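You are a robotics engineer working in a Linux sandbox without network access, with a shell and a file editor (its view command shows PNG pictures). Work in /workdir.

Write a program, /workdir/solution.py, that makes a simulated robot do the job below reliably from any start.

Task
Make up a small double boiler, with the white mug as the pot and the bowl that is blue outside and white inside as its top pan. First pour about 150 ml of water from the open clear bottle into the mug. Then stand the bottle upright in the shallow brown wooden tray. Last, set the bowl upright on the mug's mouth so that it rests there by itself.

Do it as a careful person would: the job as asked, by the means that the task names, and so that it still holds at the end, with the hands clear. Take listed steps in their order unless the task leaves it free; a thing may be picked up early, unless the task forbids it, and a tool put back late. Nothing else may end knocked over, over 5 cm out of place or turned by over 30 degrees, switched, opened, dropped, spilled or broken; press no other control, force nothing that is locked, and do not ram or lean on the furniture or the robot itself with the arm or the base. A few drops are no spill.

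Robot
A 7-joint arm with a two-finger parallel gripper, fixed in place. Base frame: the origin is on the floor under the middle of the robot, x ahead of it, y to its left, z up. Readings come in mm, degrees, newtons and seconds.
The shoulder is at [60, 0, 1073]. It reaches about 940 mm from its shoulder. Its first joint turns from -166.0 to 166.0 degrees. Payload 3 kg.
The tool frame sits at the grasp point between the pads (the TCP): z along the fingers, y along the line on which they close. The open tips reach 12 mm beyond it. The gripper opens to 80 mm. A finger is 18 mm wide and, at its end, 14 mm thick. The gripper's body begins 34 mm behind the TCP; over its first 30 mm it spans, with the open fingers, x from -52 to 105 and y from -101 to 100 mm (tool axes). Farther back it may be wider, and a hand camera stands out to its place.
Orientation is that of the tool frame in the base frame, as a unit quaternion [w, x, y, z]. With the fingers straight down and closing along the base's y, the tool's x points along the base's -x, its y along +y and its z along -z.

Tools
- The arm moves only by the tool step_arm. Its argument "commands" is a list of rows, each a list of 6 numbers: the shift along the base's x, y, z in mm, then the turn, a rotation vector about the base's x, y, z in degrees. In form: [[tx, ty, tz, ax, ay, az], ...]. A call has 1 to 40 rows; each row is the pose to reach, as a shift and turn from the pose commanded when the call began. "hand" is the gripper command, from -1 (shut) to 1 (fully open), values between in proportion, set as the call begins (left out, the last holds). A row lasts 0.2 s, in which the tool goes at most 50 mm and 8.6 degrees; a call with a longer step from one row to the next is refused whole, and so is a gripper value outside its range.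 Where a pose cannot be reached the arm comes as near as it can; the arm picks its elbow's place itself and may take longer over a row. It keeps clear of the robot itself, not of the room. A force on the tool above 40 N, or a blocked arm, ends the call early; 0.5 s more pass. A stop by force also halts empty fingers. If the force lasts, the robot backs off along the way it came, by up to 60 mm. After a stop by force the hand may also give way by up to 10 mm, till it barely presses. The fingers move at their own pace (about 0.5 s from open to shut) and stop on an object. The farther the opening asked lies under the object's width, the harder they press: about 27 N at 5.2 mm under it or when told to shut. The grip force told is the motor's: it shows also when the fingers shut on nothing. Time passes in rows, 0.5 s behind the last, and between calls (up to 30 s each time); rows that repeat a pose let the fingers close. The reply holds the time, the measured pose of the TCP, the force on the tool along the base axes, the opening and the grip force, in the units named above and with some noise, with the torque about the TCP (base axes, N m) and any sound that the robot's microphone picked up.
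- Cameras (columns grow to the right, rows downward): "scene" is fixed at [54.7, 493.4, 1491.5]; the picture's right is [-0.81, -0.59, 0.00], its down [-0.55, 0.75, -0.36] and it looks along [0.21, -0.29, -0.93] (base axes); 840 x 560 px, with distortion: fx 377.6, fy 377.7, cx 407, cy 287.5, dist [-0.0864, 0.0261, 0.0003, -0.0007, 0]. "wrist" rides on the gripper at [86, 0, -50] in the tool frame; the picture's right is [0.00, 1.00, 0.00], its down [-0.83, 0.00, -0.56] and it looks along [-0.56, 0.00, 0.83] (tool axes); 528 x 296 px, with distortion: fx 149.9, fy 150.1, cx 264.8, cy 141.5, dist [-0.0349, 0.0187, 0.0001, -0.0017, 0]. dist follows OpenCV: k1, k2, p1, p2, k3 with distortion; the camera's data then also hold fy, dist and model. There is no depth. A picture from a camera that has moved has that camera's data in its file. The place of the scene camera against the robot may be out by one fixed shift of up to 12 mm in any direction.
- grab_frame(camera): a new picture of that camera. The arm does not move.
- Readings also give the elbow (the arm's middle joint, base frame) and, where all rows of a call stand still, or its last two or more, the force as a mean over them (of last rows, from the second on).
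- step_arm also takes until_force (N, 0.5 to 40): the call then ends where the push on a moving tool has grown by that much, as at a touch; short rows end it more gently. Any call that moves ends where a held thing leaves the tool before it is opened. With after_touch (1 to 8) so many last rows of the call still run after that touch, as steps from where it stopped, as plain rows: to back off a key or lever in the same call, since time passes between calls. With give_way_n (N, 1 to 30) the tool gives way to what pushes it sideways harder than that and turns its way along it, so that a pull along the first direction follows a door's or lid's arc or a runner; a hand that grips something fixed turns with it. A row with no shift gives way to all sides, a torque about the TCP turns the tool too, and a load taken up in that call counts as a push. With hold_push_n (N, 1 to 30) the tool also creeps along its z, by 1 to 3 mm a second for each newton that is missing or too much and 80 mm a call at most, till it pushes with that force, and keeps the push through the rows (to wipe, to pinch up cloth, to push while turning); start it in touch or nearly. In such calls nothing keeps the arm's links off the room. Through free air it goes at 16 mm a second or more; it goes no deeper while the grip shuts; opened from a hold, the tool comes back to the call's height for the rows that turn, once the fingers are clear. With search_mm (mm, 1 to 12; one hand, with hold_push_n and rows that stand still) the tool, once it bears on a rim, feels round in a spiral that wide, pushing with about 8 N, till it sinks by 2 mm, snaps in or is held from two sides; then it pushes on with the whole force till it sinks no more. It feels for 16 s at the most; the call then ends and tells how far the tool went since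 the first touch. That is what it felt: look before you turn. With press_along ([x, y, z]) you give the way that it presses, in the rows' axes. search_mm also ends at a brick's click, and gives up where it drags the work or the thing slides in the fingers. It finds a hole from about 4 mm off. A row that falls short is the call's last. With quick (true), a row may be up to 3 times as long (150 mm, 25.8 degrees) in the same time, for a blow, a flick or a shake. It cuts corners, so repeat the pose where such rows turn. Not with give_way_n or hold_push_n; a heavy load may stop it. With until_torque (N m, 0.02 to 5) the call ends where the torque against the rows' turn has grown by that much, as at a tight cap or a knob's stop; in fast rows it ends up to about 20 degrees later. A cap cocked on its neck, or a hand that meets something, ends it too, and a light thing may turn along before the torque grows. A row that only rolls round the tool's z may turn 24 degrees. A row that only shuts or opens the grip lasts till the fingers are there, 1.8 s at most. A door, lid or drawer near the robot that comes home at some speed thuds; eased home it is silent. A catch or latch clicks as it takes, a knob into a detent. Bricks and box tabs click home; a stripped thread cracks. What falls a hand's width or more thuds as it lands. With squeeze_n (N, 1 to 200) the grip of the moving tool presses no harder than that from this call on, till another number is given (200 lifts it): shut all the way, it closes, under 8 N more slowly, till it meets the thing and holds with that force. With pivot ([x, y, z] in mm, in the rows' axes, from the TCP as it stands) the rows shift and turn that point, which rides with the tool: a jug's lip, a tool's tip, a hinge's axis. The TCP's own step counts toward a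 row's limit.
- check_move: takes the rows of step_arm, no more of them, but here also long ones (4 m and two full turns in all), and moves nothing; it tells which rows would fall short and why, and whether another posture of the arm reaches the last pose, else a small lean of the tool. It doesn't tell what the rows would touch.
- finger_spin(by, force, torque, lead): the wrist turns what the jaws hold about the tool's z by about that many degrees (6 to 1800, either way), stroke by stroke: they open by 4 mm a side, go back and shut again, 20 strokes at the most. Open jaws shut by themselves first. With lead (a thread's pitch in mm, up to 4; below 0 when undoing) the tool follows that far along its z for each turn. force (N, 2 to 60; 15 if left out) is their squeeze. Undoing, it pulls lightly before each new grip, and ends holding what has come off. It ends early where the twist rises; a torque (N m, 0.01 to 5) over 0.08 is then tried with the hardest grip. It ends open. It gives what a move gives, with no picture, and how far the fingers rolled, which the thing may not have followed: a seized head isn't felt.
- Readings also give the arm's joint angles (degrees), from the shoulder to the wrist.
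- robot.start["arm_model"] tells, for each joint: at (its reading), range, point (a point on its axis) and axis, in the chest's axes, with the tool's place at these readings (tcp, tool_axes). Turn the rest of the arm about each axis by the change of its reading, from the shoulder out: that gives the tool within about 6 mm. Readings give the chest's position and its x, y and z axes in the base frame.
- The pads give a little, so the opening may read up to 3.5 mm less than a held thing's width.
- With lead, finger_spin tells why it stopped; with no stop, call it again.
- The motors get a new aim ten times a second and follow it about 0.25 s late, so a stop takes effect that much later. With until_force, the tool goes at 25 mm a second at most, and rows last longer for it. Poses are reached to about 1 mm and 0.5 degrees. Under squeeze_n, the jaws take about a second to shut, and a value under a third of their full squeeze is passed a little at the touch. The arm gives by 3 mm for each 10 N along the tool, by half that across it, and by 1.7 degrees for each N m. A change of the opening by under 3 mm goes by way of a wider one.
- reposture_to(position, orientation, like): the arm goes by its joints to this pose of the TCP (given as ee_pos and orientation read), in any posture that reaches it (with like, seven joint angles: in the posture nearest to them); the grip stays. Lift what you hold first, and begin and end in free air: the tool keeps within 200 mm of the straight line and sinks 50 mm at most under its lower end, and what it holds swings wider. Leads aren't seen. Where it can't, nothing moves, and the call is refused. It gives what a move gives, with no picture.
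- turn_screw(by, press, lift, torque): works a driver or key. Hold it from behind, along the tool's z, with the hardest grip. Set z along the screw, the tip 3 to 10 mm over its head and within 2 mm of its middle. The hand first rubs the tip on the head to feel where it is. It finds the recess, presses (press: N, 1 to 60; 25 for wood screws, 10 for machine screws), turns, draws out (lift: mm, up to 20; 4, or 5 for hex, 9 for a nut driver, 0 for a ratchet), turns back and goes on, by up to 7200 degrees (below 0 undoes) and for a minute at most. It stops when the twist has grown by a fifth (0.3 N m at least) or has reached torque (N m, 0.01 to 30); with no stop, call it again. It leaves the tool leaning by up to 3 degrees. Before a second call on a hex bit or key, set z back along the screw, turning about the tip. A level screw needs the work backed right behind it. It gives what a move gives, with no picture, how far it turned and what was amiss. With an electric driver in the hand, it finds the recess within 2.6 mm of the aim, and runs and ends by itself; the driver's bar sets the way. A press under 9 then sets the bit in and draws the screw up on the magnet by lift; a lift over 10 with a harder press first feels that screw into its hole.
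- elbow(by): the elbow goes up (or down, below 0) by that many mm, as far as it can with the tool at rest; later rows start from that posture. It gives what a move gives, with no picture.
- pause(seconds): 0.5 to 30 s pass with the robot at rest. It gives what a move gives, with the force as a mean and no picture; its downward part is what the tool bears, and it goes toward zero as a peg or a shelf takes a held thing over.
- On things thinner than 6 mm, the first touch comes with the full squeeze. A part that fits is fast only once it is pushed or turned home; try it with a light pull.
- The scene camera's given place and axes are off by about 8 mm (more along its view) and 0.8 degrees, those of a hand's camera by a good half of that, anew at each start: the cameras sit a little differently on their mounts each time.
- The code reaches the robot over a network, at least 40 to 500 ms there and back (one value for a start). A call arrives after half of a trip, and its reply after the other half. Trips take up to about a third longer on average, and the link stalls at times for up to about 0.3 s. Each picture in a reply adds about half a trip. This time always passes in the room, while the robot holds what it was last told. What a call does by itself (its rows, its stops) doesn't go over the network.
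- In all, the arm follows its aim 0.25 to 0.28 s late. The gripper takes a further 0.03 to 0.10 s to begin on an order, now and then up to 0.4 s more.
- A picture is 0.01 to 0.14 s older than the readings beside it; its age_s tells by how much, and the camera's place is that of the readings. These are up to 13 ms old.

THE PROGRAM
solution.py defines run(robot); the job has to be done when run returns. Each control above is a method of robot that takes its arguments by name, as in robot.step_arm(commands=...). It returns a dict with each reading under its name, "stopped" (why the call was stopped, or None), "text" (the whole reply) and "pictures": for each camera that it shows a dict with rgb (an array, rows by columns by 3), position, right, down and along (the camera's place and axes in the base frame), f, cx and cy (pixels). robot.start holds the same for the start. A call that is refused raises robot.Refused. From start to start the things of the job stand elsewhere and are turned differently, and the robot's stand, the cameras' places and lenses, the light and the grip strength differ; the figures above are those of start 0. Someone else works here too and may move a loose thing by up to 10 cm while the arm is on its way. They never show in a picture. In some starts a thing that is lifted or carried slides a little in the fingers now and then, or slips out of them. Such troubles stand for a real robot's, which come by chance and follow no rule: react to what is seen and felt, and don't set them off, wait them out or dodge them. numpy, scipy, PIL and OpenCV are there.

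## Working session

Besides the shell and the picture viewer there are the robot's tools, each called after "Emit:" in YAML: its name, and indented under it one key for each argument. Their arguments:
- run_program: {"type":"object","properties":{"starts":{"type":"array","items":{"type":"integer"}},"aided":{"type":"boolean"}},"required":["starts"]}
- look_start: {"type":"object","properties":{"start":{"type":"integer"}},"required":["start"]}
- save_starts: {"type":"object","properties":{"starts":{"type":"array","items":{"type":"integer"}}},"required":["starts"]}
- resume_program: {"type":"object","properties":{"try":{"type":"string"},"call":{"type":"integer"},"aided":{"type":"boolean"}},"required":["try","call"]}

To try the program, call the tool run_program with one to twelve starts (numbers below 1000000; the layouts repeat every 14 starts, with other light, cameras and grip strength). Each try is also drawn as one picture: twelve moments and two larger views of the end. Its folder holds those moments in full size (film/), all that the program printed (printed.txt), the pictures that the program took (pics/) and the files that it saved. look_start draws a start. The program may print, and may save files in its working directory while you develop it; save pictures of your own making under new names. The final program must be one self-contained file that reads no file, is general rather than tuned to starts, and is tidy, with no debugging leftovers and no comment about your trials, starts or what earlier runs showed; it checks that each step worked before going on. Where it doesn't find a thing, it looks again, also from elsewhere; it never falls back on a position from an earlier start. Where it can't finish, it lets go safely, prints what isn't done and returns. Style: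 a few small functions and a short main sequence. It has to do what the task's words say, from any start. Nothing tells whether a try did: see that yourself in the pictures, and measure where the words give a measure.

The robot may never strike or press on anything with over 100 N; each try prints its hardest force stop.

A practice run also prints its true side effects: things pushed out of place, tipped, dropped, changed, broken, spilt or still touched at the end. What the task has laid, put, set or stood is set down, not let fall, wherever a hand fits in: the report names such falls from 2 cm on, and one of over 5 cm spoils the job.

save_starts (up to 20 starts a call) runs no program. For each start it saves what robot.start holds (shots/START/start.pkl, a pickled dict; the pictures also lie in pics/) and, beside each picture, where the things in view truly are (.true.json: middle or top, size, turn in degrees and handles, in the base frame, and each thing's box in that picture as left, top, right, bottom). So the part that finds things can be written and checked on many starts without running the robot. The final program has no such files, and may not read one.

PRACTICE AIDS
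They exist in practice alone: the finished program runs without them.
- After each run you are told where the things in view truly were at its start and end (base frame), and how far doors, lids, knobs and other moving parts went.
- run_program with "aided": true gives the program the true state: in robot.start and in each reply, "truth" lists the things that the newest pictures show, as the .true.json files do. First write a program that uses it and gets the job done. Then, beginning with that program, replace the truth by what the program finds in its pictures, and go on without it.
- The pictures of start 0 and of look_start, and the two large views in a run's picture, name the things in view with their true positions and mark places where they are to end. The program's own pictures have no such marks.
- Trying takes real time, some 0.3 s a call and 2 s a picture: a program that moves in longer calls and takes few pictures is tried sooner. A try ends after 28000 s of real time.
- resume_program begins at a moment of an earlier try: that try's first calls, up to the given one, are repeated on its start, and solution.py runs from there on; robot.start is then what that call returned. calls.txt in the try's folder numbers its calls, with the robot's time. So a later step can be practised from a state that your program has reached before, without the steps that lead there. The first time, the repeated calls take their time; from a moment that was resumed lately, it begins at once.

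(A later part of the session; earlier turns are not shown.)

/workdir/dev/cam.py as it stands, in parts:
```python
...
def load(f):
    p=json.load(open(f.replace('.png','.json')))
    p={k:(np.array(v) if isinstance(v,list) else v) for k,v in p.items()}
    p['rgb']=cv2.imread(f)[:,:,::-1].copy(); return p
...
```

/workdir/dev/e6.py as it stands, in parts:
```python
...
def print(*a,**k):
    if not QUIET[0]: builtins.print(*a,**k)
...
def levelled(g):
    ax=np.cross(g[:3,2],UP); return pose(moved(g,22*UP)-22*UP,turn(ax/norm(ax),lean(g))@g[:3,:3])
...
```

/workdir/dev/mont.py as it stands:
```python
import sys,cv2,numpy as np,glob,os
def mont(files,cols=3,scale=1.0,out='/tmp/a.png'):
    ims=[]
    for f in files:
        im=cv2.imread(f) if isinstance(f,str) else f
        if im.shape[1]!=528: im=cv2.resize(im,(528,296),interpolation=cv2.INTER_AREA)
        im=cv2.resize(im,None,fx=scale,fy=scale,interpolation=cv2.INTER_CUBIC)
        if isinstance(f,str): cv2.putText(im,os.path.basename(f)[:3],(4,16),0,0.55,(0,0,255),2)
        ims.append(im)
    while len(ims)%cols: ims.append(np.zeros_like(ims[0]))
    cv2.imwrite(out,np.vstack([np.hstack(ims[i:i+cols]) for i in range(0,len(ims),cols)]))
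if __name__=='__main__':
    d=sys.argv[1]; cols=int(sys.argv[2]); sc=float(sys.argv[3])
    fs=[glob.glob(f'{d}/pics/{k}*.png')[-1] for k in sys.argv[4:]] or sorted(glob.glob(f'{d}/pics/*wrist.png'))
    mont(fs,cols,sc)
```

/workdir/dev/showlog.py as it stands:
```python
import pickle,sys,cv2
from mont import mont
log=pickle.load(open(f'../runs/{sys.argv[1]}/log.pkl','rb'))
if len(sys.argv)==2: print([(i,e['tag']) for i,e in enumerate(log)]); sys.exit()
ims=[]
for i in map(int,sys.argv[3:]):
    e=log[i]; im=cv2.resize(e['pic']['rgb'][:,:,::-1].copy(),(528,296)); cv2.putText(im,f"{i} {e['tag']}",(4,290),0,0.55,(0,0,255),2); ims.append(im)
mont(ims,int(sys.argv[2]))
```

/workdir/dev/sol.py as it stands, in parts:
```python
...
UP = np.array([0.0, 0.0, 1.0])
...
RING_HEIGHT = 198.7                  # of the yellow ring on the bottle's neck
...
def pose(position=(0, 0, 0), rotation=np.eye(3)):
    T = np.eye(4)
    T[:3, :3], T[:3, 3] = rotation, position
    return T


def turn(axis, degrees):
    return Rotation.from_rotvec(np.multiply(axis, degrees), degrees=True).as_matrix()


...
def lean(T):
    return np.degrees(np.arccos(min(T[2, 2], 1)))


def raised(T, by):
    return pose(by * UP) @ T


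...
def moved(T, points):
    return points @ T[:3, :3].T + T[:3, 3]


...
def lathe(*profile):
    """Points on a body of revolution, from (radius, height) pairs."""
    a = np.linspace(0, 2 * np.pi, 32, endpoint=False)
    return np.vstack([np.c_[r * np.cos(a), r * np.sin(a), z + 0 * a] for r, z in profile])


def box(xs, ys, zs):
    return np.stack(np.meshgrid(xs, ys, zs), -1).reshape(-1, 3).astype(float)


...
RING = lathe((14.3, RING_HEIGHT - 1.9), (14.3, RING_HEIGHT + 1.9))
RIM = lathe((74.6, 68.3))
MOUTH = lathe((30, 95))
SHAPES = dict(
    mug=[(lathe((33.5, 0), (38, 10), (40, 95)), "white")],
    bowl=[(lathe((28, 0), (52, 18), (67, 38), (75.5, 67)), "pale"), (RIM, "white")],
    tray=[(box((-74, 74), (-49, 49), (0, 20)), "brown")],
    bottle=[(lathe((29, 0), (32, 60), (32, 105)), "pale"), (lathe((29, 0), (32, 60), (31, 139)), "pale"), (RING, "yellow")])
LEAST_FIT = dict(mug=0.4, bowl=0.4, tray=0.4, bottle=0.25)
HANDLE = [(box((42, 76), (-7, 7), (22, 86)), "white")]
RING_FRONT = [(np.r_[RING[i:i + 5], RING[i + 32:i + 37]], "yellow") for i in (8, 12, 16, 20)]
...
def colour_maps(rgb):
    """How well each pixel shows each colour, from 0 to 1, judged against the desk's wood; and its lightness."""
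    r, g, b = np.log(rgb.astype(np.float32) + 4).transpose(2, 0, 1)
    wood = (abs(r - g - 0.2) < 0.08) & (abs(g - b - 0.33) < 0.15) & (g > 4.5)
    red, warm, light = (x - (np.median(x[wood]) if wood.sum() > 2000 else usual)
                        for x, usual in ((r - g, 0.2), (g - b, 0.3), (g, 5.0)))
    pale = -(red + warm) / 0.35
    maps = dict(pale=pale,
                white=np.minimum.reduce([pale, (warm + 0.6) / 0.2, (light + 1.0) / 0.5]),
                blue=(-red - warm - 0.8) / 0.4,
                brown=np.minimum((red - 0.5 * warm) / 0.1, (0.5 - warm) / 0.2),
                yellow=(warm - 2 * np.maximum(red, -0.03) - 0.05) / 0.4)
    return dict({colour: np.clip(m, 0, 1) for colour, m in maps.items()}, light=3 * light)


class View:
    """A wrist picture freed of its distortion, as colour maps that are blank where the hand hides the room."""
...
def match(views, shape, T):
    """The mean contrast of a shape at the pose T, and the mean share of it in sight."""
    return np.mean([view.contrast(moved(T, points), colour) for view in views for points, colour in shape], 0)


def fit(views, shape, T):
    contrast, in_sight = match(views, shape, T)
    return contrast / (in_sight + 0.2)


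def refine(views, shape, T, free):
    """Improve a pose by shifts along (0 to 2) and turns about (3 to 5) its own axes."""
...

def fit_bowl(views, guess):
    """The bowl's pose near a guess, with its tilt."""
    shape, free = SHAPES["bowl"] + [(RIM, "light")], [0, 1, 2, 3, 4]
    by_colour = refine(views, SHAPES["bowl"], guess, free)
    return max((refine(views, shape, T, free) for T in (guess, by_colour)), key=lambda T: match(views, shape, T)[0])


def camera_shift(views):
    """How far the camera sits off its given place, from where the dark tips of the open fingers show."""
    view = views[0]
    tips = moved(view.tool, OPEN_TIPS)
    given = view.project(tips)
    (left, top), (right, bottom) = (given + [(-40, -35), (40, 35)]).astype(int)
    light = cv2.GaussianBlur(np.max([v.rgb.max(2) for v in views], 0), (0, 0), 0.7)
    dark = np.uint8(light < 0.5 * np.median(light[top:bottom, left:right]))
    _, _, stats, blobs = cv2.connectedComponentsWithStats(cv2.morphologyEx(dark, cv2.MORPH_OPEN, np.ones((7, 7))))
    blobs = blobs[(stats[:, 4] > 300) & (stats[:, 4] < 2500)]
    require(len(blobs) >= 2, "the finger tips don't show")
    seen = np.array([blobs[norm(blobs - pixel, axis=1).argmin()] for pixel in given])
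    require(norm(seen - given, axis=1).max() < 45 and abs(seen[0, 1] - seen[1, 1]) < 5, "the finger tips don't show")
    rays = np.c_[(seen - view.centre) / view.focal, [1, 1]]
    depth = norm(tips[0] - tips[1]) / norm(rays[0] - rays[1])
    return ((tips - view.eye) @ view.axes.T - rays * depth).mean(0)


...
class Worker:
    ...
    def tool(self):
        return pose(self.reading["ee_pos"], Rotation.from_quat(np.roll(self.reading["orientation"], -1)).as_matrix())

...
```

Emit:
run_program:
  starts: [21,24,27,25]
  aided: true

```text
start 21: the program ran to its end; ended at 688 s after 295 calls; force stops 0; side effects: none; picture: runs/016_start21/film.png
truly, at the start (base frame, mm): water bottle middle [499.0, 561.0, 846.0], turned -68.0 degrees; mug middle [368.0, 530.0, 787.0], turned 0.0 degrees; piece tray top [186.0, 553.0, 745.0], turned -27.0 degrees; bowl middle [420.0, 730.0, 774.0], turned 0.0 degrees; piece tray middle [186.0, 553.0, 751.0], turned -27.0 degrees
truly, at the end (base frame, mm): water bottle middle [499.0, 561.0, 846.0], turned -68.0 degrees; mug middle [372.0, 530.0, 787.0], turned 0.0 degrees; piece tray top [186.0, 553.0, 745.0], turned -27.0 degrees; bowl middle [354.0, 530.0, 867.0], turned -9.0 degrees; piece tray middle [186.0, 553.0, 751.0], turned -27.0 degrees; lid middle [230.0, 800.0, 746.0], turned 0.0 degrees; clock start key middle [305.0, 936.0, 787.0], slid to -0.0 (shut 0.0, open 2.0)
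truly, parts that move: clock minutes key slides from 0 (shut) to 2 (open) mm: -0 at the start, -0 to -0 on the way, -0 at the end; clock start key slides from 0 (shut) to 2 (open) mm: -0 at the start, -0 to -0 on the way, -0 at the end; clock clear key slides from 0 (shut) to 2 (open) mm: -0 at the start, -0 to -0 on the way, -0 at the end; clock rocker turns from -6 (shut) to 6 (open) degrees: 6 at the start, 6 to 6 on the way, 6 at the end; clock battery lid turns from 0 (shut) to 110 (open) degrees: -0 at the start, -0 to -0 on the way, -0 at the end
1]
   level   true [-1.2  0.   0. ] tilt  1 | n [-0.3  0.5] ball [-3.2  1.3  1.8] fit 0.50 inhand [ -3.1 -60.1  34.3] w 10.2 F [ 0.3 -0.8 -0.4]
   back    true [-1.2  0.   0. ] tilt  1 | n [0.6 0.8] ball [-1.2 -0.4  2.4] fit 0.53 inhand [ -1.2 -61.9 108.5] w 47.7 F [ 0.5  0.2 -1. ]
cycle 7 t 535.0
   over    true [ 0.8  1.  27. ] tilt  2 | n [-1.2  0.8] ball [-0.8  2.7 27.8] fit 0.48 inhand [ -3.6 -60.9  36. ] w 9.8 F [-0.8 -0.1 -2.5]
   out -1.0 -0.06
   back    true [-0.2  2.   0. ] tilt 12 | n [-2.4 12.5] ball [ 0.5 -1.1  2. ] fit 0.53 inhand [ -8.3 -60.9 113. ] w 47.8 F [0.6 0.2 0.5]
      variant 1
   mid     true [ 0.8 -0.1  2. ] tilt  2 | n [-1.3 -0.4] ball [-1.   1.5  3.1] fit 0.46 inhand [ -1.6 -59.9  33.2] w 10.1 F [-0.8  0.3 -2. ]
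   level   true [ 0.8 -1.1  2. ] tilt  1 | n [-0.1 -0.1] ball [-0.8  0.5  3.5] fit 0.48 inhand [ -1.2 -61.   33.6] w 10.1 F [-0.3  0.1 -3.6]
   back    true [-0.2 -0.1  0. ] tilt  1 | n [0.5 0.6] ball [-0.  -0.5  2.3] fit 0.54 inhand [ -0.2 -60.7 112. ] w 48.1 F [0.2 0.2 0.4]
cycle 8 t 585.3
   over    true [ 1.8 -0.1 27. ] tilt  2 | n [-2.  -0.4] ball [ 4.   2.7 27.3] fit 0.46 inhand [ -2.7 -64.   36.9] w 10.0 F [ 0.2  0.7 -3.1]
   out -1.0 -0.05
   back    true [-1.2 -0.1  1. ] tilt 18 | n [18.   2.4] ball [-3.7 -0.8  2.3] fit 0.54 inhand [ -0.6 -66.9 112.9] w 47.8 F [ 0.2  0.7 -0.1]
      variant 2
   level   true [-1.2  1.3  2. ] tilt  1 | n [0.4 1. ] ball [-2.5  2.   3.7] fit 0.50 inhand [ -3.2 -60.8  34.5] w 9.9 F [-0.2  0.1 -0.7]
   back    true [ 1.8 -1.7 -1. ] tilt  9 | n [ 8.1 -5.1] ball [ 0.5 -0.1  2.2] fit 0.53 inhand [ -0.2 -65.  113.1] w 48.5 F [-0.4 -0.5 -0.2]
      variant 0
   mid     true [ 1.8 -0.7  4. ] tilt  2 | n [-1.4 -0.4] ball [0.3 0.4 4.9] fit 0.47 inhand [ -0.7 -60.5  34.8] w 9.9 F [-1.3  0.6 -0.2]
   level   true [ 0.8 -1.7  2. ] tilt  1 | n [-1.3  0.3] ball [ 1.4 -0.1  2.4] fit 0.49 inhand [ -0.9 -63.1  35.9] w 9.9 F [0.  0.  0.1]
   back    true [-2.2  1.3 -1. ] tilt 10 | n [-6.7  6.6] ball [-0.7 -0.1  1.2] fit 0.53 inhand [ -3.2 -59.8 109.3] w 48.2 F [-0.3 -0.6 -0.7]
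      variant 1
   mid     true [ 0.8 -1.   2. ] tilt  2 | n [-2.2 -0. ] ball [2.5 0.2 2.1] fit 0.45 inhand [ -0.1 -63.   35.8] w 9.9 F [-0.4 -0.5 -1.8]
   level   true [-0.2 -1.   1. ] tilt  1 | n [ 0.3 -0.8] ball [-0.   1.   1.3] fit 0.48 inhand [ -0.2 -62.7  34.7] w 9.9 F [-0.5  0.5 -3.3]
   back    true [-0.2  0.   0. ] tilt  1 | n [1.  0.3] ball [-0.5 -0.9  2.2] fit 0.54 inhand [  0.5 -62.9 109.8] w 48.1 F [0.2 0.9 0.6]

start 24: the program ran to its end; ended at 585 s after 295 calls; force stops 0; side effects: none; picture: runs/016_start24/film.png
truly, at the start (base frame, mm): water bottle middle [602.0, 410.0, 846.0], turned -111.0 degrees; mug middle [418.0, 480.0, 787.0], turned 0.0 degrees; piece tray top [52.0, 406.0, 745.0], turned 96.0 degrees; bowl middle [470.0, 680.0, 774.0], turned 0.0 degrees
truly, at the end (base frame, mm): water bottle middle [602.0, 410.0, 846.0], turned -111.0 degrees; mug middle [416.0, 484.0, 787.0], turned 4.0 degrees; bowl middle [398.0, 483.0, 867.0], turned -24.0 degrees; lid middle [280.0, 750.0, 746.0], turned 0.0 degrees; piece tray middle [52.0, 406.0, 751.0], turned 96.0 degrees; clock clear key middle [445.0, 886.0, 787.0], slid to -0.0 (shut 0.0, open 2.0); clock rocker middle [399.0, 913.0, 787.0], turned to 6.0 degrees (shut -6.0, open 6.0); chess clock middle [400.0, 920.0, 764.0], turned 0.0 degrees
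truly, parts that move: clock clear key slides from 0 (shut) to 2 (open) mm: -0 at the start, -0 to -0 on the way, -0 at the end; clock rocker turns from -6 (shut) to 6 (open) degrees: 6 at the start, 6 to 6 on the way, 6 at the end; clock battery lid turns from 0 (shut) to 110 (open) degrees: -0 at the start, -0 to -0 on the way, -0 at the end; clock minutes key slides from 0 (shut) to 2 (open) mm: -0 at the start, -0 to -0 on the way, -0 at the end; clock start key slides from 0 (shut) to 2 (open) mm: -0 at the start, -0 to -0 on the way, -0 at the end; kitchen scale tare button slides from 0 (shut) to 2 (open) mm: -0 at the start, -0 to -0 on the way, -0 at the end
  level   true [ 0.8 -0.8  1. ] tilt  2 | n [-0.9  0.7] ball [1.2 1.9 1.3] fit 0.26 inhand [ -0.3 -60.   33.5] w 10.0 F [-1.   0.3  0.2]
   back    true [-1.2  0.2 -1. ] tilt  9 | n [-5.8  5.4] ball [-0.   1.1 -0.8] fit 0.42 inhand [  2.6 -57.1 111. ] w 48.0 F [-0.2  0.1  0. ]
      variant 1
   mid     true [ 0.7 -0.4  1. ] tilt  3 | n [-1.7  1.2] ball [2.5 1.2 0.7] fit 0.26 inhand [ -0.3 -62.1  36.1] w 10.1 F [ 0.4 -0.8 -0.3]
   level   true [-0.3 -0.4  2. ] tilt  1 | n [ 0.5 -1. ] ball [-0.7  3.9  1.4] fit 0.27 inhand [ -0.5 -59.3  34.4] w 10.1 F [-1.2 -0.3  1.6]
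   back    true [-2.2  0.2  0. ] tilt  8 | n [-6.  2.] ball [-1.3  1.4 -0. ] fit 0.42 inhand [  0.5 -58.3 112.1] w 48.4 F [ 0.   0.  -0.3]
      variant 2
   level   true [-1.2  0.2  1. ] tilt  2 | n [-1.  -1.1] ball [1.2 1.8 0.3] fit 0.26 inhand [ -0.8 -62.   35.7] w 10.2 F [ 1.7 -1.7 -1.3]
   back    true [-1.2 -0.8  0. ] tilt  2 | n [ 0.2 -1.4] ball [-0.4  1.2 -0.5] fit 0.42 inhand [ -1.2 -60.7 110.6] w 47.9 F [0.2 0.8 0.6]
cycle 7 t 496.5
   over    true [-0.2 -0.1 26. ] tilt  2 | n [-0.5 -1.2] ball [-1.   2.4 26. ] fit 0.26 inhand [  0.5 -60.   34.4] w 9.9 F [-0.6 -0.6 -3.6]
   out -0.83 0.56
   back    true [-2.2  0.9 -1. ] tilt  8 | n [-5.   5.2] ball [-0.8  1.8 -0.7] fit 0.43 inhand [ -0.3 -54.5 112.4] w 48.2 F [ 0.5 -0.2  0.1]
      variant 0
   mid     true [ 0.8 -0.1  2. ] tilt  2 | n [-0.7 -0.8] ball [1.  2.6 1.3] fit 0.26 inhand [ -2.7 -60.3  34.2] w 10.0 F [-0.1  0.4 -3.3]
   level   true [-1.2 -0.8  1. ] tilt  2 | n [-0.4  0.3] ball [0.1 1.6 1.1] fit 0.26 inhand [ -2.6 -61.7  34.5] w 10.0 F [ 1.1  1.5 -3. ]
   back    true [-1.2  0.2  0. ] tilt  2 | n [0.1 1. ] ball [-0.7  1.4 -0.1] fit 0.42 inhand [ -2.5 -59.9 111.8] w 48.0 F [-0.3  0.9 -0.4]
cycle 8 t 539.9
   over    true [-0.2  1.2 26. ] tilt  2 | n [-0.5  0.3] ball [-0.2  4.1 25.1] fit 0.26 inhand [ -1.7 -60.4  36.1] w 10.1 F [ 0.3 -0.2 -3.2]
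   out -0.83 0.55
   back    true [ 1.8 -0.8  0. ] tilt 12 | n [11.9 -5.4] ball [-0.3  1.6 -0.2] fit 0.47 inhand [ -2.4 -62.4 117.6] w 47.7 F [-0.2  0.6  0.5]
      variant 1
   mid     true [-0.2  0.2  2. ] tilt  2 | n [-0.2 -0.7] ball [-0.   3.7  1.3] fit 0.27 inhand [ -2.  -60.1  34.4] w 10.0 F [-0.1 -0.3 -0.5]
   level   true [-0.2  0.2  0. ] tilt  2 | n [-0.4  1.1] ball [0.6 1.9 0.1] fit 0.27 inhand [ -1.1 -61.4  34.2] w 10.0 F [-1.  -0.7  0.1]
   back    true [-0.2  0.2  0. ] tilt  2 | n [0.2 1.7] ball [-0.6  1.4 -0.6] fit 0.42 inhand [ -1.  -60.2 111.1] w 47.9 F [ 0.1  0.  -0.5]

start 27: the program ran to its end; ended at 584 s after 264 calls; force stops 0; side effects: none; picture: runs/016_start27/film.png
truly, at the start (base frame, mm): water bottle middle [679.0, 452.0, 846.0], turned -79.0 degrees; mug middle [418.0, 530.0, 787.0], turned 0.0 degrees; piece tray top [224.0, 602.0, 745.0], turned -174.0 degrees; bowl middle [470.0, 730.0, 774.0], turned 0.0 degrees
truly, at the end (base frame, mm): water bottle middle [679.0, 452.0, 846.0], turned -79.0 degrees; mug middle [420.0, 527.0, 787.0], turned 1.0 degrees; piece tray top [224.0, 602.0, 745.0], turned -174.0 degrees; bowl middle [402.0, 527.0, 867.0], turned -43.0 degrees; piece tray middle [224.0, 602.0, 751.0], turned -174.0 degrees; lid middle [280.0, 800.0, 746.0], turned 0.0 degrees; clock rocker middle [399.0, 963.0, 787.0], turned to 6.0 degrees (shut -6.0, open 6.0); chess clock middle [400.0, 970.0, 764.0], turned 0.0 degrees
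truly, parts that move: clock rocker turns from -6 (shut) to 6 (open) degrees: 6 at the start, 6 to 6 on the way, 6 at the end; clock battery lid turns from 0 (shut) to 110 (open) degrees: -0 at the start, -0 to -0 on the way, -0 at the end; clock minutes key slides from 0 (shut) to 2 (open) mm: -0 at the start, -0 to -0 on the way, -0 at the end; clock clear key slides from 0 (shut) to 2 (open) mm: -0 at the start, -0 to -0 on the way, -0 at the end; clock start key slides from 0 (shut) to 2 (open) mm: -0 at the start, -0 to -0 on the way, -0 at the end; kitchen scale tare button slides from 0 (shut) to 2 (open) mm: -0 at the start, -0 to -0 on the way, -0 at the end
] tilt  3 | n [ 3.6 -1.7] ball [-2.9  4.2 25.4] fit 0.25 inhand [ -2.5 -57.7  32.8] w 10.2 F [ 0.4  0.1 -3.8]
   out -0.86 0.51
   back    true [-2.2  0.9  0. ] tilt  9 | n [-7.1  1.8] ball [-1.1 -0.1 -0.7] fit 0.41 inhand [  1.1 -56.3 108.9] w 48.2 F [-0.3  0.1  0.1]
      variant 0
   mid     true [ 0.8 -1.4  4. ] tilt  2 | n [-1.4 -1.6] ball [1.3 0.7 2.9] fit 0.26 inhand [ -2.1 -60.6  36.2] w 10.2 F [ 0.6 -0.2 -3.2]
   level   true [-1.2 -4.4  3. ] tilt  2 | n [-0.4 -0. ] ball [-0.7 -2.   2. ] fit 0.25 inhand [ -2.7 -60.6  35.8] w 10.2 F [-0.2  0.5 -3.6]
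   back    true [-0.2  2.6  0. ] tilt 10 | n [ 1.8 10.1] ball [-2.  -0.4  0.3] fit 0.46 inhand [ -4.7 -57.5 111.9] w 48.5 F [ 0.7  0.7 -0.3]
      variant 1
   mid     true [-1.2 -1.   3. ] tilt  4 | n [-2.2  2.2] ball [ 0.5 -1.6  1.2] fit 0.25 inhand [  0.1 -62.4  35.4] w 10.1 F [ 1.1 -0.3  4. ]
   level   true [-0.2  0.   1. ] tilt  1 | n [ 0.9 -0.5] ball [ 0.1  0.  -0.3] fit 0.27 inhand [ -0.  -62.3  35.6] w 10.1 F [ 1.4  0.6 -3.6]
   back    true [-0.2  0.   0. ] tilt  1 | n [ 2.2 -0.4] ball [-1.8 -0.6  0.7] fit 0.46 inhand [  2.4 -60.8 108. ] w 48.2 F [-1.  -0.6 -0.1]
cycle 7 t 487.7
   over    true [-2.2  1.  26. ] tilt  0 | n [ 1.5 -0.4] ball [-6.4  4.  26. ] fit 0.24 inhand [ -2.6 -57.1  35.3] w 10.1 F [ 0.2  0.  -4. ]
   out -0.86 0.51
   back    true [-2.2  1.   0. ] tilt 10 | n [-6.5  3.9] ball [-3.3 -0.7  0.7] fit 0.43 inhand [ -2.  -56.5 110.1] w 48.3 F [0.3 1.2 0.3]
      variant 2
   level   true [-0.2  0.3  1. ] tilt  2 | n [-1.3 -0.8] ball [0.8 1.4 0.1] fit 0.26 inhand [ -3.1 -62.   37.4] w 9.8 F [ 0.6 -0.8  0. ]
   back    true [-1.2 -0.7  0. ] tilt  4 | n [-1.6 -1.8] ball [-2.4 -1.   1.4] fit 0.44 inhand [  0.2 -61.3 113.3] w 48.2 F [-0.3  0.1 -0.8]
cycle 8 t 530.7
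   over    true [-1.2 -0.7 27. ] tilt  4 | n [-3.3 -1.9] ball [ 0.2  0.6 26.4] fit 0.25 inhand [ -3.  -61.6  35.8] w 10.0 F [ 0.4 -0.3 -2.6]
   out -0.88 0.48
   back    true [0.8 2.3 0. ] tilt 11 | n [ 5.1 10.3] ball [-0.7 -1.1  0.1] fit 0.51 inhand [ -7.5 -59.9 112.2] w 47.9 F [-0.2  0.  -0.3]
      variant 0
   mid     true [-0.2 -0.7  3. ] tilt  1 | n [-0.7 -1.2] ball [0.2 1.5 2.8] fit 0.26 inhand [ -1.7 -60.5  35.8] w 10.1 F [-1.  -0.3 -4.2]
   level   true [-0.2  0.3  0. ] tilt  3 | n [-1.5  1.2] ball [-0.6  2.   0.3] fit 0.25 inhand [ -1.3 -60.7  33.3] w 10.0 F [-1.   0.9 -0.7]
   back    true [-0.2  0.3  0. ] tilt  3 | n [-1.1  2.5] ball [-0.4 -0.4 -0.1] fit 0.41 inhand [  0.8 -62.1 110. ] w 47.9 F [ 0.7  0.  -0.3]

start 25: the program ran to its end; ended at 616 s after 293 calls; force stops 0; side effects: none; picture: runs/016_start25/film.png
truly, at the start (base frame, mm): water bottle middle [861.0, 38.0, 846.0], turned 41.0 degrees; mug middle [670.0, 150.0, 787.0], turned -45.0 degrees; piece tray top [385.0, 456.0, 745.0], turned -95.0 degrees; bowl middle [848.0, 255.0, 774.0], turned -45.0 degrees
truly, at the end (base frame, mm): water bottle middle [861.0, 38.0, 846.0], turned 41.0 degrees; mug middle [675.0, 149.0, 787.0], turned -38.0 degrees; piece tray top [385.0, 456.0, 745.0], turned -95.0 degrees; bowl middle [660.0, 160.0, 867.0], turned -65.0 degrees; lid middle [764.0, 439.0, 746.0], turned -45.0 degrees; piece tray middle [385.0, 456.0, 751.0], turned -95.0 degrees; clock start key middle [913.0, 482.0, 787.0], slid to -0.0 (shut 0.0, open 2.0); clock minutes key middle [945.0, 450.0, 787.0], slid to -0.0 (shut 0.0, open 2.0); clock clear key middle [976.0, 418.0, 787.0], slid to -0.0 (shut 0.0, open 2.0); clock rocker middle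 [963.0, 470.0, 787.0], turned to 6.0 degrees (shut -6.0, open 6.0); chess clock middle [969.0, 474.0, 764.0], turned -45.0 degrees
truly, parts that move: clock minutes key slides from 0 (shut) to 2 (open) mm: -0 at the start, -0 to -0 on the way, -0 at the end; clock start key slides from 0 (shut) to 2 (open) mm: -0 at the start, -0 to -0 on the way, -0 at the end; clock clear key slides from 0 (shut) to 2 (open) mm: -0 at the start, -0 to -0 on the way, -0 at the end; clock rocker turns from -6 (shut) to 6 (open) degrees: 6 at the start, 6 to 6 on the way, 6 at the end; clock battery lid turns from 0 (shut) to 110 (open) degrees: -0 at the start, -0 to -0 on the way, -0 at the end
 0.5 -0.5  0.4]
      variant 2
   level   true [ 0.4 -0.7  0. ] tilt  1 | n [-0.3 -1.3] ball [ 2.8  0.3 -0.5] fit 0.31 inhand [ -0.8 -60.7  35. ] w 10.0 F [-0.3 -1.  -0.5]
   back    true [-0.6 -0.7  0. ] tilt  1 | n [ 0.3 -1.2] ball [ 2.  -0.   0.1] fit 0.45 inhand [ -0.6 -61.6 111.5] w 48.4 F [ 0.5 -0.7 -0.8]
cycle 7 t 468.8
   over    true [3.4 7.3 8. ] tilt 18 | n [ -0.3 -17.5] ball [ 6.1 12.   8.7] fit 0.38 inhand [ -2.6 -47.8  49. ] w 11.8 F [ 0.5 -0.4 -3.6]
   out -0.36 0.93
   back    true [-0.4  0.6  1. ] tilt 18 | n [  7.7 -15.6] ball [-0.1  2.4  0.5] fit 0.43 inhand [ -4.  -45.  131.9] w 48.4 F [-0.5 -1.   0.4]
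      variant 0
   mid     true [-2.4  2.6  2. ] tilt  3 | n [ 0.9 -2. ] ball [-2.7  2.1  2. ] fit 0.31 inhand [  1.6 -58.9  36.3] w 10.6 F [-0.9 -0.3  0.8]
   level   true [-2.4  4.6  2. ] tilt  0 | n [-0.2  0.4] ball [-0.3  3.8  1.2] fit 0.32 inhand [ -0.1 -59.7  36.5] w 10.5 F [ 0.5 -0.2  0.7]
   back    true [ 0.6 -2.4  0. ] tilt 10 | n [ 2.4 -9.4] ball [ 2.  -0.3 -0.7] fit 0.45 inhand [ -0.4 -64.4 114.6] w 47.3 F [ 0.5 -1.1 -0.5]
      variant 1
   mid     true [2. 2. 2.] tilt  1 | n [-0.4 -0. ] ball [4.5 3.8 2.1] fit 0.31 inhand [ -4.7 -59.5  34. ] w 10.0 F [-0.6  0.5  4.9]
   level   true [0. 1. 2.] tilt  1 | n [-1.3  1. ] ball [3.2 0.8 1.3] fit 0.31 inhand [ -4.3 -61.5  34.7] w 10.0 F [-1.7  1.9  6.9]
   back    true [-3.  0.  0.] tilt  8 | n [-7.8 -0.4] ball [1.  0.8 0.1] fit 0.43 inhand [ -2.5 -61.8 107.6] w 48.2 F [-0.1  0.1  0. ]
      variant 2
   level   true [-1.  0.  1.] tilt  0 | n [-0.2 -0.2] ball [ 1.9  0.7 -0.2] fit 0.32 inhand [ -1.7 -61.4  34.8] w 10.3 F [ 1.  -0.2 -1.7]
   back    true [0. 0. 0.] tilt  1 | n [ 0.6 -0.5] ball [1.9 0.6 0.2] fit 0.45 inhand [ -1.1 -61.2 110.2] w 48.1 F [ 0.  -0.1 -0.8]
cycle 8 t 567.9
   over    true [-1.  1. 29.] tilt  1 | n [-0.2  0.7] ball [ 1.4  1.2 28.3] fit 0.30 inhand [  0.2 -60.9  36.6] w 10.0 F [-0.3  0.2 -2.6]
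   out -0.26 0.97
   back    true [-0.8  2.3  0. ] tilt  8 | n [-2.3  7.9] ball [ 1.8  1.  -0.8] fit 0.44 inhand [ -0.2 -56.1 112.8] w 48.6 F [-0.3  0.2  0. ]
      variant 0
   mid     true [0. 0. 1.] tilt  2 | n [-0.2 -2. ] ball [2.1 0.7 0.2] fit 0.31 inhand [  0.4 -59.9  36.7] w 10.7 F [-0.7 -1.3 -2.5]
   level   true [-1.  0.  0.] tilt  0 | n [-0.2  0. ] ball [0.8 3.3 0.2] fit 0.29 inhand [  0.2 -56.7  34.6] w 10.7 F [-0.4  1.7 -0.5]
   back    true [-1.  0.  0.] tilt  0 | n [0.1 0.3] ball [1.9 0.8 0.3] fit 0.43 inhand [ -1.7 -58.7 110.6] w 48.5 F [-0.4  0.5  0.1]
```

```bash
cd /workdir/dev; cat > rounds.py <<'E'
import re,glob,sys,collections
import numpy as np
R=collections.defaultdict(list)
for f in sorted(glob.glob(f'../runs/{sys.argv[1]}/printed.txt')):
    out='';V=None;prev=None; print(f[8:-12],end=' ')
    for l in open(f):
        m=re.match(r'\s+(\w+)\s+true \[(.*?)\] tilt\s+(\d+) \| n \[(.*?)\]',l)
        if l.startswith('cycle'): out+=' |';V=None
        elif l.startswith('   out'): o=np.array(l.split()[1:],float)
        elif 'variant' in l: V=l.split()[-1]; out+=f' {V}>'
        elif m and m[1]=='back':
            n=np.array(m[4].split(),float); n=np.array([n@o,n@[-o[1],o[0]]]); out+=f"{m[3]}({n[0]:.0f},{n[1]:.0f})"
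            if V: R[V].append((int(m[3]),*n,prev))
            prev=int(m[3])
        elif 'trouble' in l: out+=l.strip()
    print(out)
for V,r in sorted(R.items()):
    r=np.array(r); s=r[:,3]<=13
    print(V,len(r),'ok',(r[:,0]<=4).sum(),'| from<=13:',s.sum(),'ok',(r[s,0]<=4).sum(),'mean n',r[s,1:3].mean(0).round(1))
E
python rounds.py '016*'
```

```text
016_start21  |10(-2,-10) 1>4(2,1) |20(-19,-3) 2>0(-1,-1) |12(-12,-6) 0>9(6,8) 1>0(-1,-1) |12(-13,0) 2>1(-1,-2) |11(5,-10) 0>9(3,7) 1>8(8,4) 2>4(-2,2) |8(5,4) 0>9(6,7) 1>3(2,-2) |19(-19,-1) 2>12(-13,0) 0>1(-1,-1) |12(2,-13) 1>1(-1,-1) |18(-18,-2) 2>9(-8,6) 0>10(6,-7) 1>1(-1,-0)
016_start24  |10(-2,-10) 1>2(1,0) |18(-17,-8) 2>0(-1,-1) |10(0,-10) 0>2(0,-0) |10(9,8) 1>4(2,-4) 2>1(-1,-1) |10(8,-3) 0>5(3,-3) 1>7(5,-1) 2>1(-1,0) |21(-21,-1) 0>23(-22,5) 1>17(-17,3) 2>0(-2,-1) |8(7,-1) 0>9(8,-1) 1>8(6,2) 2>2(-1,1) |8(7,-2) 0>2(0,-1) |12(-13,-2) 1>2(1,-2)
016_start25  |trouble stopped in row 10: the held thing left the tool; the commanded pose is now the measured one |11(-2,-11) 1>8(-0,-8) 2>0(-0,-0) |10(2,-10) 0>1(0,0) |10(9,7) 1>1(-0,-1) |16(-16,5) 2>10(-9,6) 0>7(-2,7) 1>10(3,11) |13(14,0) 2>6(5,0) 0>12(-0,12) 1>6(1,5) |12(-12,0) 2>1(-1,0) |18(-17,-2) 0>10(-10,1) 1>8(2,7) 2>1(-1,-0) |8(8,0) 0>0(0,-0)
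016_start27  |trouble the bowl doesn't show in the hand |11(3,-11) 1>9(4,-9) 2>10(1,-11) 0>9(8,1) |12(-7,-10) 1>1(0,-1) |15(14,-4) 2>10(11,1) 0>4(-4,2) |4(4,-0) 1>1(0,-2) |13(13,3) 2>2(-3,-1) |9(7,2) 0>10(4,-10) 1>1(-2,-1) |10(8,-0) 2>4(0,2) |11(0,-12) 0>3(2,-2)
0 19 ok 7 | from<=13: 17 ok 7 mean n [2.4 1.2]
1 21 ok 12 | from<=13: 20 ok 12 mean n [ 1.6 -0. ]
2 19 ok 13 | from<=13: 12 ok 10 mean n [-0.2 -0.7]
```

```bash
cd /workdir/dev
cat > t_bowl6.py <<'E'
import pickle,glob,sys,time
from multiprocessing import Pool
from sol import *
np.set_printoptions(precision=1,suppress=True,linewidth=200)
def shapes(rim,rz,body):
    B=lathe(*body); R=lathe((rim,rz)); return [(B,'pale'),(R,'white'),(R,'light'),(B,'light')]
B0=((28, 0), (52, 18), (67, 38), (75.5, 67))
VAR=dict(base3=shapes(74.6,68.3,B0)[:3],base4=shapes(74.6,68.3,B0),
  fat=shapes(74.6,68.3,((31,0),(54,18),(68,38),(75.5,67))),slim=shapes(74.6,68.3,((28,0),(51,18),(66,38),(74.5,67))),
  r73=shapes(73.6,68.3,((28,0),(51,18),(66,38),(74.5,67))),z67=shapes(74.6,67,B0))
def job(f):
    out=[]; L=pickle.load(open(f,'rb')); cnt={}
    for i,e in enumerate(L):
        t=e['truth'].get('bowl')
        if not t or not e['tag'].endswith('rep'): continue
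        kind='hand' if e['held'] else 'back'
        if kind=='back' and t['tilt']>2: continue
        cnt[kind]=cnt.get(kind,0)+1
        if cnt[kind]>6 or t['tilt']>4: continue
        v=View(e['pic'],e['tool'],e['width'],e['mount']); g=pose(np.array(t['centre'])-34*UP)
        X=v.tool[:3,0]*(1,1,0); X/=norm(X); o=(v.tool-g)[:3,3]*(1,1,0); o/=norm(o); A=np.array([X,o,UP])
        for k,S in VAR.items():
            T=refine([v],S,g,[0,1,2,3,4]); out.append((f,kind,k,*(A@(moved(T,34*UP)-t['centre'])),*np.degrees(A[:2]@T[:3,2]),match([v],S,T)[0]*100))
    return out
if __name__=='__main__':
    D=sum(Pool(2).map(job,sorted(glob.glob('../runs/01[456]*/log.pkl')),1),[])
    for kind in ('hand','back'):
        for k in VAR:
            E=np.array([d[3:] for d in D if d[1:3]==(kind,k)]); print(kind,f'{k:6s}',len(E),'mean(cam,out,z,ncam,nout,score)',E.mean(0),'sd',E.std(0))
E
OMP_NUM_THREADS=1 timeout 560 python t_bowl6.py
python - <<'E'
import re,glob,pickle
from sol import *
np.set_printoptions(precision=1,suppress=True,linewidth=200)
R={}
for f in sorted(glob.glob('../runs/01[2-6]*/log.pkl')+glob.glob('../runs/009*/log.pkl')):
    L=pickle.load(open(f,'rb'))
    for e,n in zip(L,L[1:]):
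        if e['held']=='bowl' and e['tag'].endswith('approach') and not (n['held']=='bowl' and n['tag'].endswith('approach')):
            X=e['tool'][:3,0]*(1,1,0); X/=norm(X); o=(e['tool']-n['things']['mug'])[:3,3]*(1,1,0); o/=norm(o)
            d=n['things']['mug'][:3,3]-e['L']['mug']; R.setdefault(f[8:-8],[X@d,o@d])
print(np.array(list(R.values())).T)
E
```

```text
hand base3  53 mean(cam,out,z,ncam,nout,score) [-2.1 -0.  -0.3 -0.1  0.3 30.7] sd [0.7 1.1 0.7 1.  1.2 5.5]
hand base4  53 mean(cam,out,z,ncam,nout,score) [-1.8 -0.3 -0.2 -0.1  0.5 32.3] sd [0.7 0.7 0.6 1.  1.2 4.9]
hand fat    53 mean(cam,out,z,ncam,nout,score) [-2.3 -1.3 -0.4  0.1  0.6 32.5] sd [0.7 1.1 0.5 1.  1.3 4.9]
hand slim   53 mean(cam,out,z,ncam,nout,score) [-1.5  0.6  0.1 -0.2  0.5 31. ] sd [0.9 1.  0.7 0.9 1.2 4.6]
hand r73    53 mean(cam,out,z,ncam,nout,score) [-0.9  0.5  0.1 -0.   0.6 32.3] sd [0.6 1.  0.6 1.  1.3 4.8]
hand z67    53 mean(cam,out,z,ncam,nout,score) [-1.7  0.1  0.9 -0.3  0.3 32. ] sd [0.6 0.9 0.6 1.1 1.2 5. ]
back base3  47 mean(cam,out,z,ncam,nout,score) [-0.9  0.1  0.2 -0.7 -0.2 48.3] sd [1.2 0.6 1.1 0.6 0.8 2.7]
back base4  47 mean(cam,out,z,ncam,nout,score) [-0.9 -0.4 -0.  -0.5 -0.1 46.8] sd [1.1 0.6 1.1 0.6 0.8 2. ]
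back fat    47 mean(cam,out,z,ncam,nout,score) [-1.1 -0.8 -0.2 -0.4 -0.  46.6] sd [1.1 0.6 1.1 0.6 0.8 1.9]
back slim   47 mean(cam,out,z,ncam,nout,score) [-0.4  0.3  0.7 -0.5 -0.3 45.8] sd [1.3 0.8 1.2 0.9 0.8 2. ]
back r73    47 mean(cam,out,z,ncam,nout,score) [ 0.1  0.7  1.  -0.5  0.  46.7] sd [1.1 1.  1.  0.6 0.8 2. ]
back z67    47 mean(cam,out,z,ncam,nout,score) [-0.8 -0.2  0.8 -0.6 -0.3 46.3] sd [1.2 0.6 1.2 0.7 0.8 1.9]
[[-0.6  0.1  0.2  1.8  0.6 -1.1 -0.2  2.4  0.7 -0.2  2.3  0.8  1.   2.9  0.4 -2.2 -4.5  3.1]
 [ 0.3  1.1  1.9  0.1  2.1 -2.4 -1.   2.5  3.2  0.1  0.5 -1.   1.7  1.1 -3.3  4.1 -3.3 -3.5]]
```

```bash
cd /workdir/dev; cp sol.py sol_v2.py; python - <<'E'
s=open('sol.py').read()
s=s.replace("RIM = lathe((74.6, 68.3))\n","")
s=s.replace("""bowl=[(lathe((28, 0), (52, 18), (67, 38), (75.5, 67)), "pale"), (RIM, "white")],""","""bowl=[(lathe((28, 0), (52, 18), (66.5, 38), (75, 67)), "pale"), (lathe((73.8, 68.3)), "white")],""")
s=s.replace("""HANDLE = [""","""BOWL_EDGES = SHAPES["bowl"] + [(points, "light") for points, _ in SHAPES["bowl"]]
HANDLE = [""")
s=s.replace("""                blue=(-red - warm - 0.8) / 0.4,
""","")
a=s.index("def fit_bowl(");b=s.index("def camera_shift")
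s=s[:a]+'''def fit_bowl(view, guess, pivot):
    """The bowl's pose, where it may have tilted about the pose pivot and slid along its z since the guess."""
    def score(T):
        return match([view], BOWL_EDGES, T)[0]
    tilts = range(-28, 29, 7)
    starts = [pivot @ pose(z * UP, turn([x, y, 0], 1)) @ inv(pivot) @ guess for x, y, z in box(tilts, tilts, (0, 10))]
    starts = [guess] + sorted(starts, key=score)[-4:]
    return max((refine([view], BOWL_EDGES, T, [0, 1, 2, 3, 4]) for T in starts), key=score)


'''+s[b:]
open('sol.py','w').write(s)
E
cat > t_bowl7.py <<'E'
import pickle,glob,sys,time
from multiprocessing import Pool
from sol import *
np.set_printoptions(precision=1,suppress=True,linewidth=200)
def job(f):
    out=[]; L=pickle.load(open(f,'rb')); n=0; nb=0
    for i,e in enumerate(L):
        t=e['truth'].get('bowl')
        if not t: continue
        last=e['tag'].split('/')[-1]
        if e['held']=='bowl':
            if last=='rep' and t['centre'][2]<875: continue
            v=View(e['pic'],e['tool'],e['width'],e['mount']); T=fit_bowl(v,v.tool@e['grasp'],v.tool); kind='hand'
        elif t['centre'][2]>800 and last in('rep','seat_bowl') and e['width']>40 and i and L[i-1]['held'] and '013' not in f:
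            nb+=1
            if nb%3 and t['tilt']<14: continue
            v=View(e['pic'],e['tool'],e['width'],e['mount']); g=raised(e['things']['mug'],93); T=fit_bowl(v,g,raised(g,22)); kind='back'
        else: continue
        out.append((f[8:-8],i,kind,norm((moved(T,34*UP)-t['centre'])[:2]),lean(T)-t['tilt'],fit([v],BOWL_EDGES,T),e['width'],T))
    return out
if __name__=='__main__':
    t0=time.time()
    D=sum(Pool(2).map(job,sorted(glob.glob('../runs/01[2-6]*/log.pkl')),1),[]); pickle.dump(D,open('/tmp/d7.pkl','wb')); print(len(D),time.time()-t0)
    for kind in ('hand','back'):
        E=np.array([d[3:6] for d in D if d[2]==kind]); print(kind,len(E),'pos,lean,fit pct 5/50/95',np.percentile(E*(1,1,100),[5,50,95],axis=0).T)
        for d in D:
            if d[2]==kind and (d[3]>6 or abs(d[4])>3.5): print('  ',d[0],d[1],np.array(d[3:7])*(1,1,100,1))
E
OMP_NUM_THREADS=1 timeout 575 python t_bowl7.py
```

```text
253 340.74206471443176
hand 177 pos,lean,fit pct 5/50/95 [[ 0.6  1.8  6.8]
 [-1.2 -0.2  1.1]
 [30.3 33.6 47.1]]
   012_start25 33 [  7.6 -15.1  27.   22.2]
   012_start25 34 [20.1 -1.2 42.4 22.2]
   012_start25 39 [ 7.1 -1.6 45.3  6.3]
   012_start25 40 [  7.2 -21.3  24.5   5.2]
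   012_start25 41 [ 10.3 -20.8  26.3   5.2]
   012_start27 61 [ 7.7 -0.5 44.4 12.1]
   013_start20 21 [ 6.7  1.3 31.5 11.3]
   014_start27 9 [ 6.5 -0.2 46.7 12.6]
   015_start21 54 [ 6.7  1.3 35.8 10.3]
   015_start27 9 [ 9.2 -0.9 44.3 12.9]
   016_start21 63 [ 8.2  1.2 42.9 10. ]
   016_start27 9 [ 9.  -0.3 45.  12.9]
back 76 pos,lean,fit pct 5/50/95 [[ 0.4  1.2  2.5]
 [-1.4 -0.1  1.2]
 [39.5 43.1 47.6]]
```

```bash
cd /workdir/runs; for s in 20 21 24 25 26 27; do echo "== $s"; awk '/ bowl \[/{f=1} f' 012_start$s/printed.txt | grep -A200 "weigh 2" | grep "in hand" | head -3 | cut -c1-120; done; grep -n "" 014_start27/calls.txt | sed -n 18,50p | cut -c1-200
```

```text
== 20
  [11] in hand [-12.4  -0.6   6.1] lean 40.0 width 59.4 err [ 0.9 -0.8  0.7] true 39
  [12] in hand [-12.4  -0.6   6. ] lean 45.3 width 59.4 err [ 1.3 -1.1  1.2] true 44
  [13] in hand [-12.1  -0.6   6.4] lean 59.6 width 59.4 err [ 0.8 -0.3  0.1] true 59
== 21
  [11] in hand [-7.6  0.3  6. ] lean 39.1 width 59.8 err [-2.2  0.8 -0.3] true 39
  [12] in hand [-6.9  0.3  5.9] lean 45.3 width 59.8 err [-1.9  0.9 -0.6] true 45
  [13] in hand [-7.2  0.3  5.8] lean 59.8 width 59.0 err [-1.3  0.  -0.8] true 60
== 24
  [11] in hand [-13.3   0.1   4.7] lean 40.6 width 58.9 err [ 1.1 -0.4  0.2] true 40
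  [12] in hand [-13.5   0.1   4.8] lean 45.0 width 58.9 err [ 0.3 -0.3 -0.1] true 45
  [13] in hand [-13.5   0.1   4.8] lean 59.7 width 58.6 err [ 1.2 -0.3 -0.2] true 60
== 25
  [11] in hand [-10.6   0.2   8. ] lean 40.3 width 60.9 err [-0.4 -1.3 -1.4] true 40
  [12] in hand [-10.7   0.2   7.9] lean 45.4 width 60.9 err [-0.  -1.  -0.7] true 45
  [13] in hand [-10.7   0.2   7.9] lean 59.6 width 60.5 err [ 0.3 -1.7 -0.9] true 59
== 26
  [11] in hand [-10.2   0.3   7.7] lean 39.6 width 60.3 err [-0.6  1.8  0.5] true 40
  [12] in hand [-9.7  0.3  7.8] lean 45.0 width 59.9 err [-0.   2.5 -0.3] true 45
  [13] in hand [-10.2   0.3   8.2] lean 59.7 width 60.3 err [-1.1  2.3 -0.8] true 60
== 27
  [11] in hand [-15.    0.3   3. ] lean 41.0 width 59.7 err [ 1.5 -0.3  0.7] true 41
  [12] in hand [-15.2   0.3   3.3] lean 44.5 width 59.7 err [1.2 0.2 0.8] true 44
  [13] in hand [-15.3   0.3   3.4] lean 60.1 width 59.7 err [1.6 0.8 0.2] true 60
18:18 49.0 s grab_frame
19:19 52.1 s step_arm
20:20 52.5 s grab_frame
21:21 56.8 s step_arm
22:22 59.0 s step_arm
23:23 61.9 s step_arm
24:24 64.8 s pause
25:25 65.1 s grab_frame
26:26 67.9 s pause
27:27 74.5 s step_arm
28:28 76.6 s step_arm
29:29 78.7 s step_arm
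30:30 81.0 s step_arm
31:31 83.4 s step_arm
32:32 86.0 s reposture_to
33:33 86.3 s grab_frame
34:34 88.9 s step_arm
35:35 90.7 s reposture_to
36:36 91.0 s grab_frame
37:37 93.4 s reposture_to
38:38 93.7 s grab_frame
39:39 96.3 s step_arm
40:40 100.5 s step_arm
41:41 100.8 s grab_frame
42:42 103.8 s step_arm
43:43 104.2 s grab_frame
44:44 108.4 s step_arm
45:45 111.4 s step_arm
46:46 114.9 s step_arm
47:47 117.7 s pause
48:48 118.1 s grab_frame
49:49 122.4 s step_arm
50:50 122.8 s grab_frame
```

```bash
cd /workdir/dev; python - <<'E'
import pickle,glob
from sol import *
np.set_printoptions(precision=1,suppress=True,linewidth=200)
for f in sorted(glob.glob('../runs/01[2-6]*/log.pkl')):
    L=pickle.load(open(f,'rb')); out=[]
    for i,e in enumerate(L):
        if e['held']=='bowl' and e['tag'].endswith('pick_bowl'):
            p=L[i-1]; b=e['things']['bowl']
            if b[2,3]>790: continue
            o=(e['tool']-b)[:3,3]*(1,1,0); o/=norm(o); d=b[:3,3]-p['L']['bowl']
            out.append(f"tilt {e['truth']['bowl']['tilt']} w {e['width']} err(out,side) {d@o:.1f},{d@np.cross(UP,o):.1f}")
    print(f[8:-8],out)
print([k for k in pickle.load(open('../shots/0/start.pkl','rb'))])
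E
grep -o "ff [0-9.]*" ../runs/013_start20/printed.txt | head -2
```

```text
012_start20 ['tilt 3 w 10.9 err(out,side) -0.1,-1.8']
012_start21 ['tilt 2 w 10.9 err(out,side) -2.1,-0.1']
012_start24 ['tilt 2 w 10.9 err(out,side) -0.5,-2.3']
012_start25 ['tilt 4 w 10.8 err(out,side) -0.2,-1.6', 'tilt 36 w 22.2 err(out,side) 0.1,-1.5', 'tilt 20 w 6.3 err(out,side) 0.6,-1.5']
012_start26 ['tilt 1 w 11.6 err(out,side) -2.3,-1.3']
012_start27 ['tilt 3 w 10.9 err(out,side) 0.6,-0.5']
013_start20 []
014_start20 ['tilt 1 w 11.5 err(out,side) 0.4,-1.8']
014_start25 ['tilt 1 w 11.7 err(out,side) -1.1,-1.1']
014_start27 ['tilt 20 w 12.6 err(out,side) -1.1,0.6', 'tilt 12 w 14.1 err(out,side) -0.5,-0.2']
015_start21 ['tilt 1 w 11.5 err(out,side) -3.2,-0.9']
015_start24 ['tilt 1 w 11.4 err(out,side) -1.2,-1.7']
015_start27 ['tilt 26 w 12.9 err(out,side) -0.1,0.5']
016_start21 ['tilt 0 w 11.8 err(out,side) -2.3,-1.2']
016_start24 ['tilt 1 w 11.4 err(out,side) -1.0,-1.3']
016_start25 ['tilt 1 w 10.3 err(out,side) 0.1,-0.8']
016_start27 ['tilt 24 w 12.9 err(out,side) -0.4,0.6', 'tilt 1 w 11.6 err(out,side) -0.1,0.4']
['stopped', 'text', 'time', 'ee_pos', 'orientation', 'wrist_force', 'moment', 'width', 'finger_force', 'joint angles', 'elbow', 'chest position', 'chest axes', 'pictures', 'arm_model']
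ff 22.6
ff 23.0
```

```bash
cd /workdir/dev; python - <<'E'
import pickle,glob
from sol import *
np.set_printoptions(precision=1,suppress=True,linewidth=200)
for f in sorted(glob.glob('../runs/012*/log.pkl')):
    L=pickle.load(open(f,'rb')); print(f[8:-8])
    for i,(e,n) in enumerate(zip(L,L[1:])):
        if e['held']=='bottle' and i not in (12,13) and i<19 and f[-10:-8] in ('20','24','27'):
            Ti=inv(e['tool']); t=e['truth']['bottle']; g=n['grasp']
            print('  ',i,e['tag'].split('/')[-1][:8].ljust(8),'true c',moved(Ti,np.array(t['centre'],float)),'tilt',t['tilt'],'| est c',moved(g,106.5*UP),'ring',moved(g,RING_HEIGHT*UP),f"lean {lean(e['tool']@g):.1f}",'w',e['width'])
E
python showlog.py 012_start24 3 10 14 15 16 17 24
```

```text
012_start20
   9 pick_bot true c [-6.4  0.1  7.4] tilt 0 | est c [-7.2 -0.6  6.4] ring [84.7  0.  -0. ] lean 0.0 w 59.3
   10 pick_bot true c [-12.3  -0.4   7.7] tilt 1 | est c [-12.8  -0.6   6.3] ring [79.3 -0.   1.5] lean 1.0 w 59.5
   11 approach true c [-12.3  -0.    7.3] tilt 39 | est c [-12.4  -0.6   6.1] ring [79.7 -0.   1.9] lean 40.0 w 59.4
   14 pour_wat true c [-12.4  -0.    6.9] tilt 72 | est c [-12.9  -0.6   6.3] ring [79.2 -0.   1.5] lean 72.3 w 59.4
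   15 pour_wat true c [-13.6   0.3   8.4] tilt 3 | est c [-14.6  -0.6   7.5] ring [77.2 -0.  -0.7] lean 2.1 w 59.4
   16 approach true c [-16.5  -0.1  11.2] tilt 39 | est c [-18.7  -0.7   8.2] ring [73.1 -0.1 -0.9] lean 39.6 w 59.4
   17 stand_bo true c [-16.5   0.2  10.3] tilt 2 | est c [-18.4  -0.7   8.1] ring [73.3 -0.1 -0.8] lean 0.3 w 59.4
012_start21
012_start24
   9 pick_bot true c [-7.1 -0.1  5.2] tilt 0 | est c [-7.1  0.1  5. ] ring [84.8 -0.  -1.5] lean 0.0 w 59.0
   10 pick_bot true c [-6.2  0.4  4.8] tilt 0 | est c [-7.1  0.1  4.8] ring [84.9 -0.  -1. ] lean 0.4 w 59.0
   11 approach true c [-13.    0.1   5.8] tilt 40 | est c [-13.3   0.1   4.7] ring [78.8  0.   0.5] lean 40.6 w 58.9
   14 pour_wat true c [-13.2  -0.6   5.4] tilt 72 | est c [-13.6   0.1   4.7] ring [78.5  0.   0.5] lean 72.3 w 58.6
   15 pour_wat true c [-16.2  -0.3   6.7] tilt 2 | est c [-17.8   0.1   5.3] ring [74.2  0.  -0.1] lean 0.8 w 58.5
   16 approach true c [-17.5   0.   10.2] tilt 40 | est c [-18.1   0.2   2.2] ring [74.  -0.   5.5] lean 42.1 w 58.5
   17 stand_bo true c [-17.5  -0.4   8.5] tilt 2 | est c [-16.9   0.2  -0.2] ring [74.8 -0.   9.6] lean 4.1 w 58.6
012_start25
012_start26
012_start27
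   9 pick_bot true c [-7.   0.1  3.5] tilt 1 | est c [-6.6  0.2  3.8] ring [85.4  0.  -1.8] lean 0.0 w 61.0
   10 pick_bot true c [-6.9  0.4  2.9] tilt 2 | est c [-6.5  0.2  3.5] ring [85.6  0.  -0.8] lean 1.6 w 61.0
   11 approach true c [-14.8   0.6   4.6] tilt 41 | est c [-15.    0.3   3. ] ring [77.2  0.   1.4] lean 41.0 w 59.7
   14 pour_wat true c [-15.3   0.3   4.7] tilt 72 | est c [-15.4   0.3   3. ] ring [76.8  0.   1.3] lean 72.1 w 59.7
   15 pour_wat true c [-18.1   0.1   4.9] tilt 1 | est c [-16.5   0.3   0.3] ring [75.5  0.1  6.5] lean 4.8 w 59.4
```

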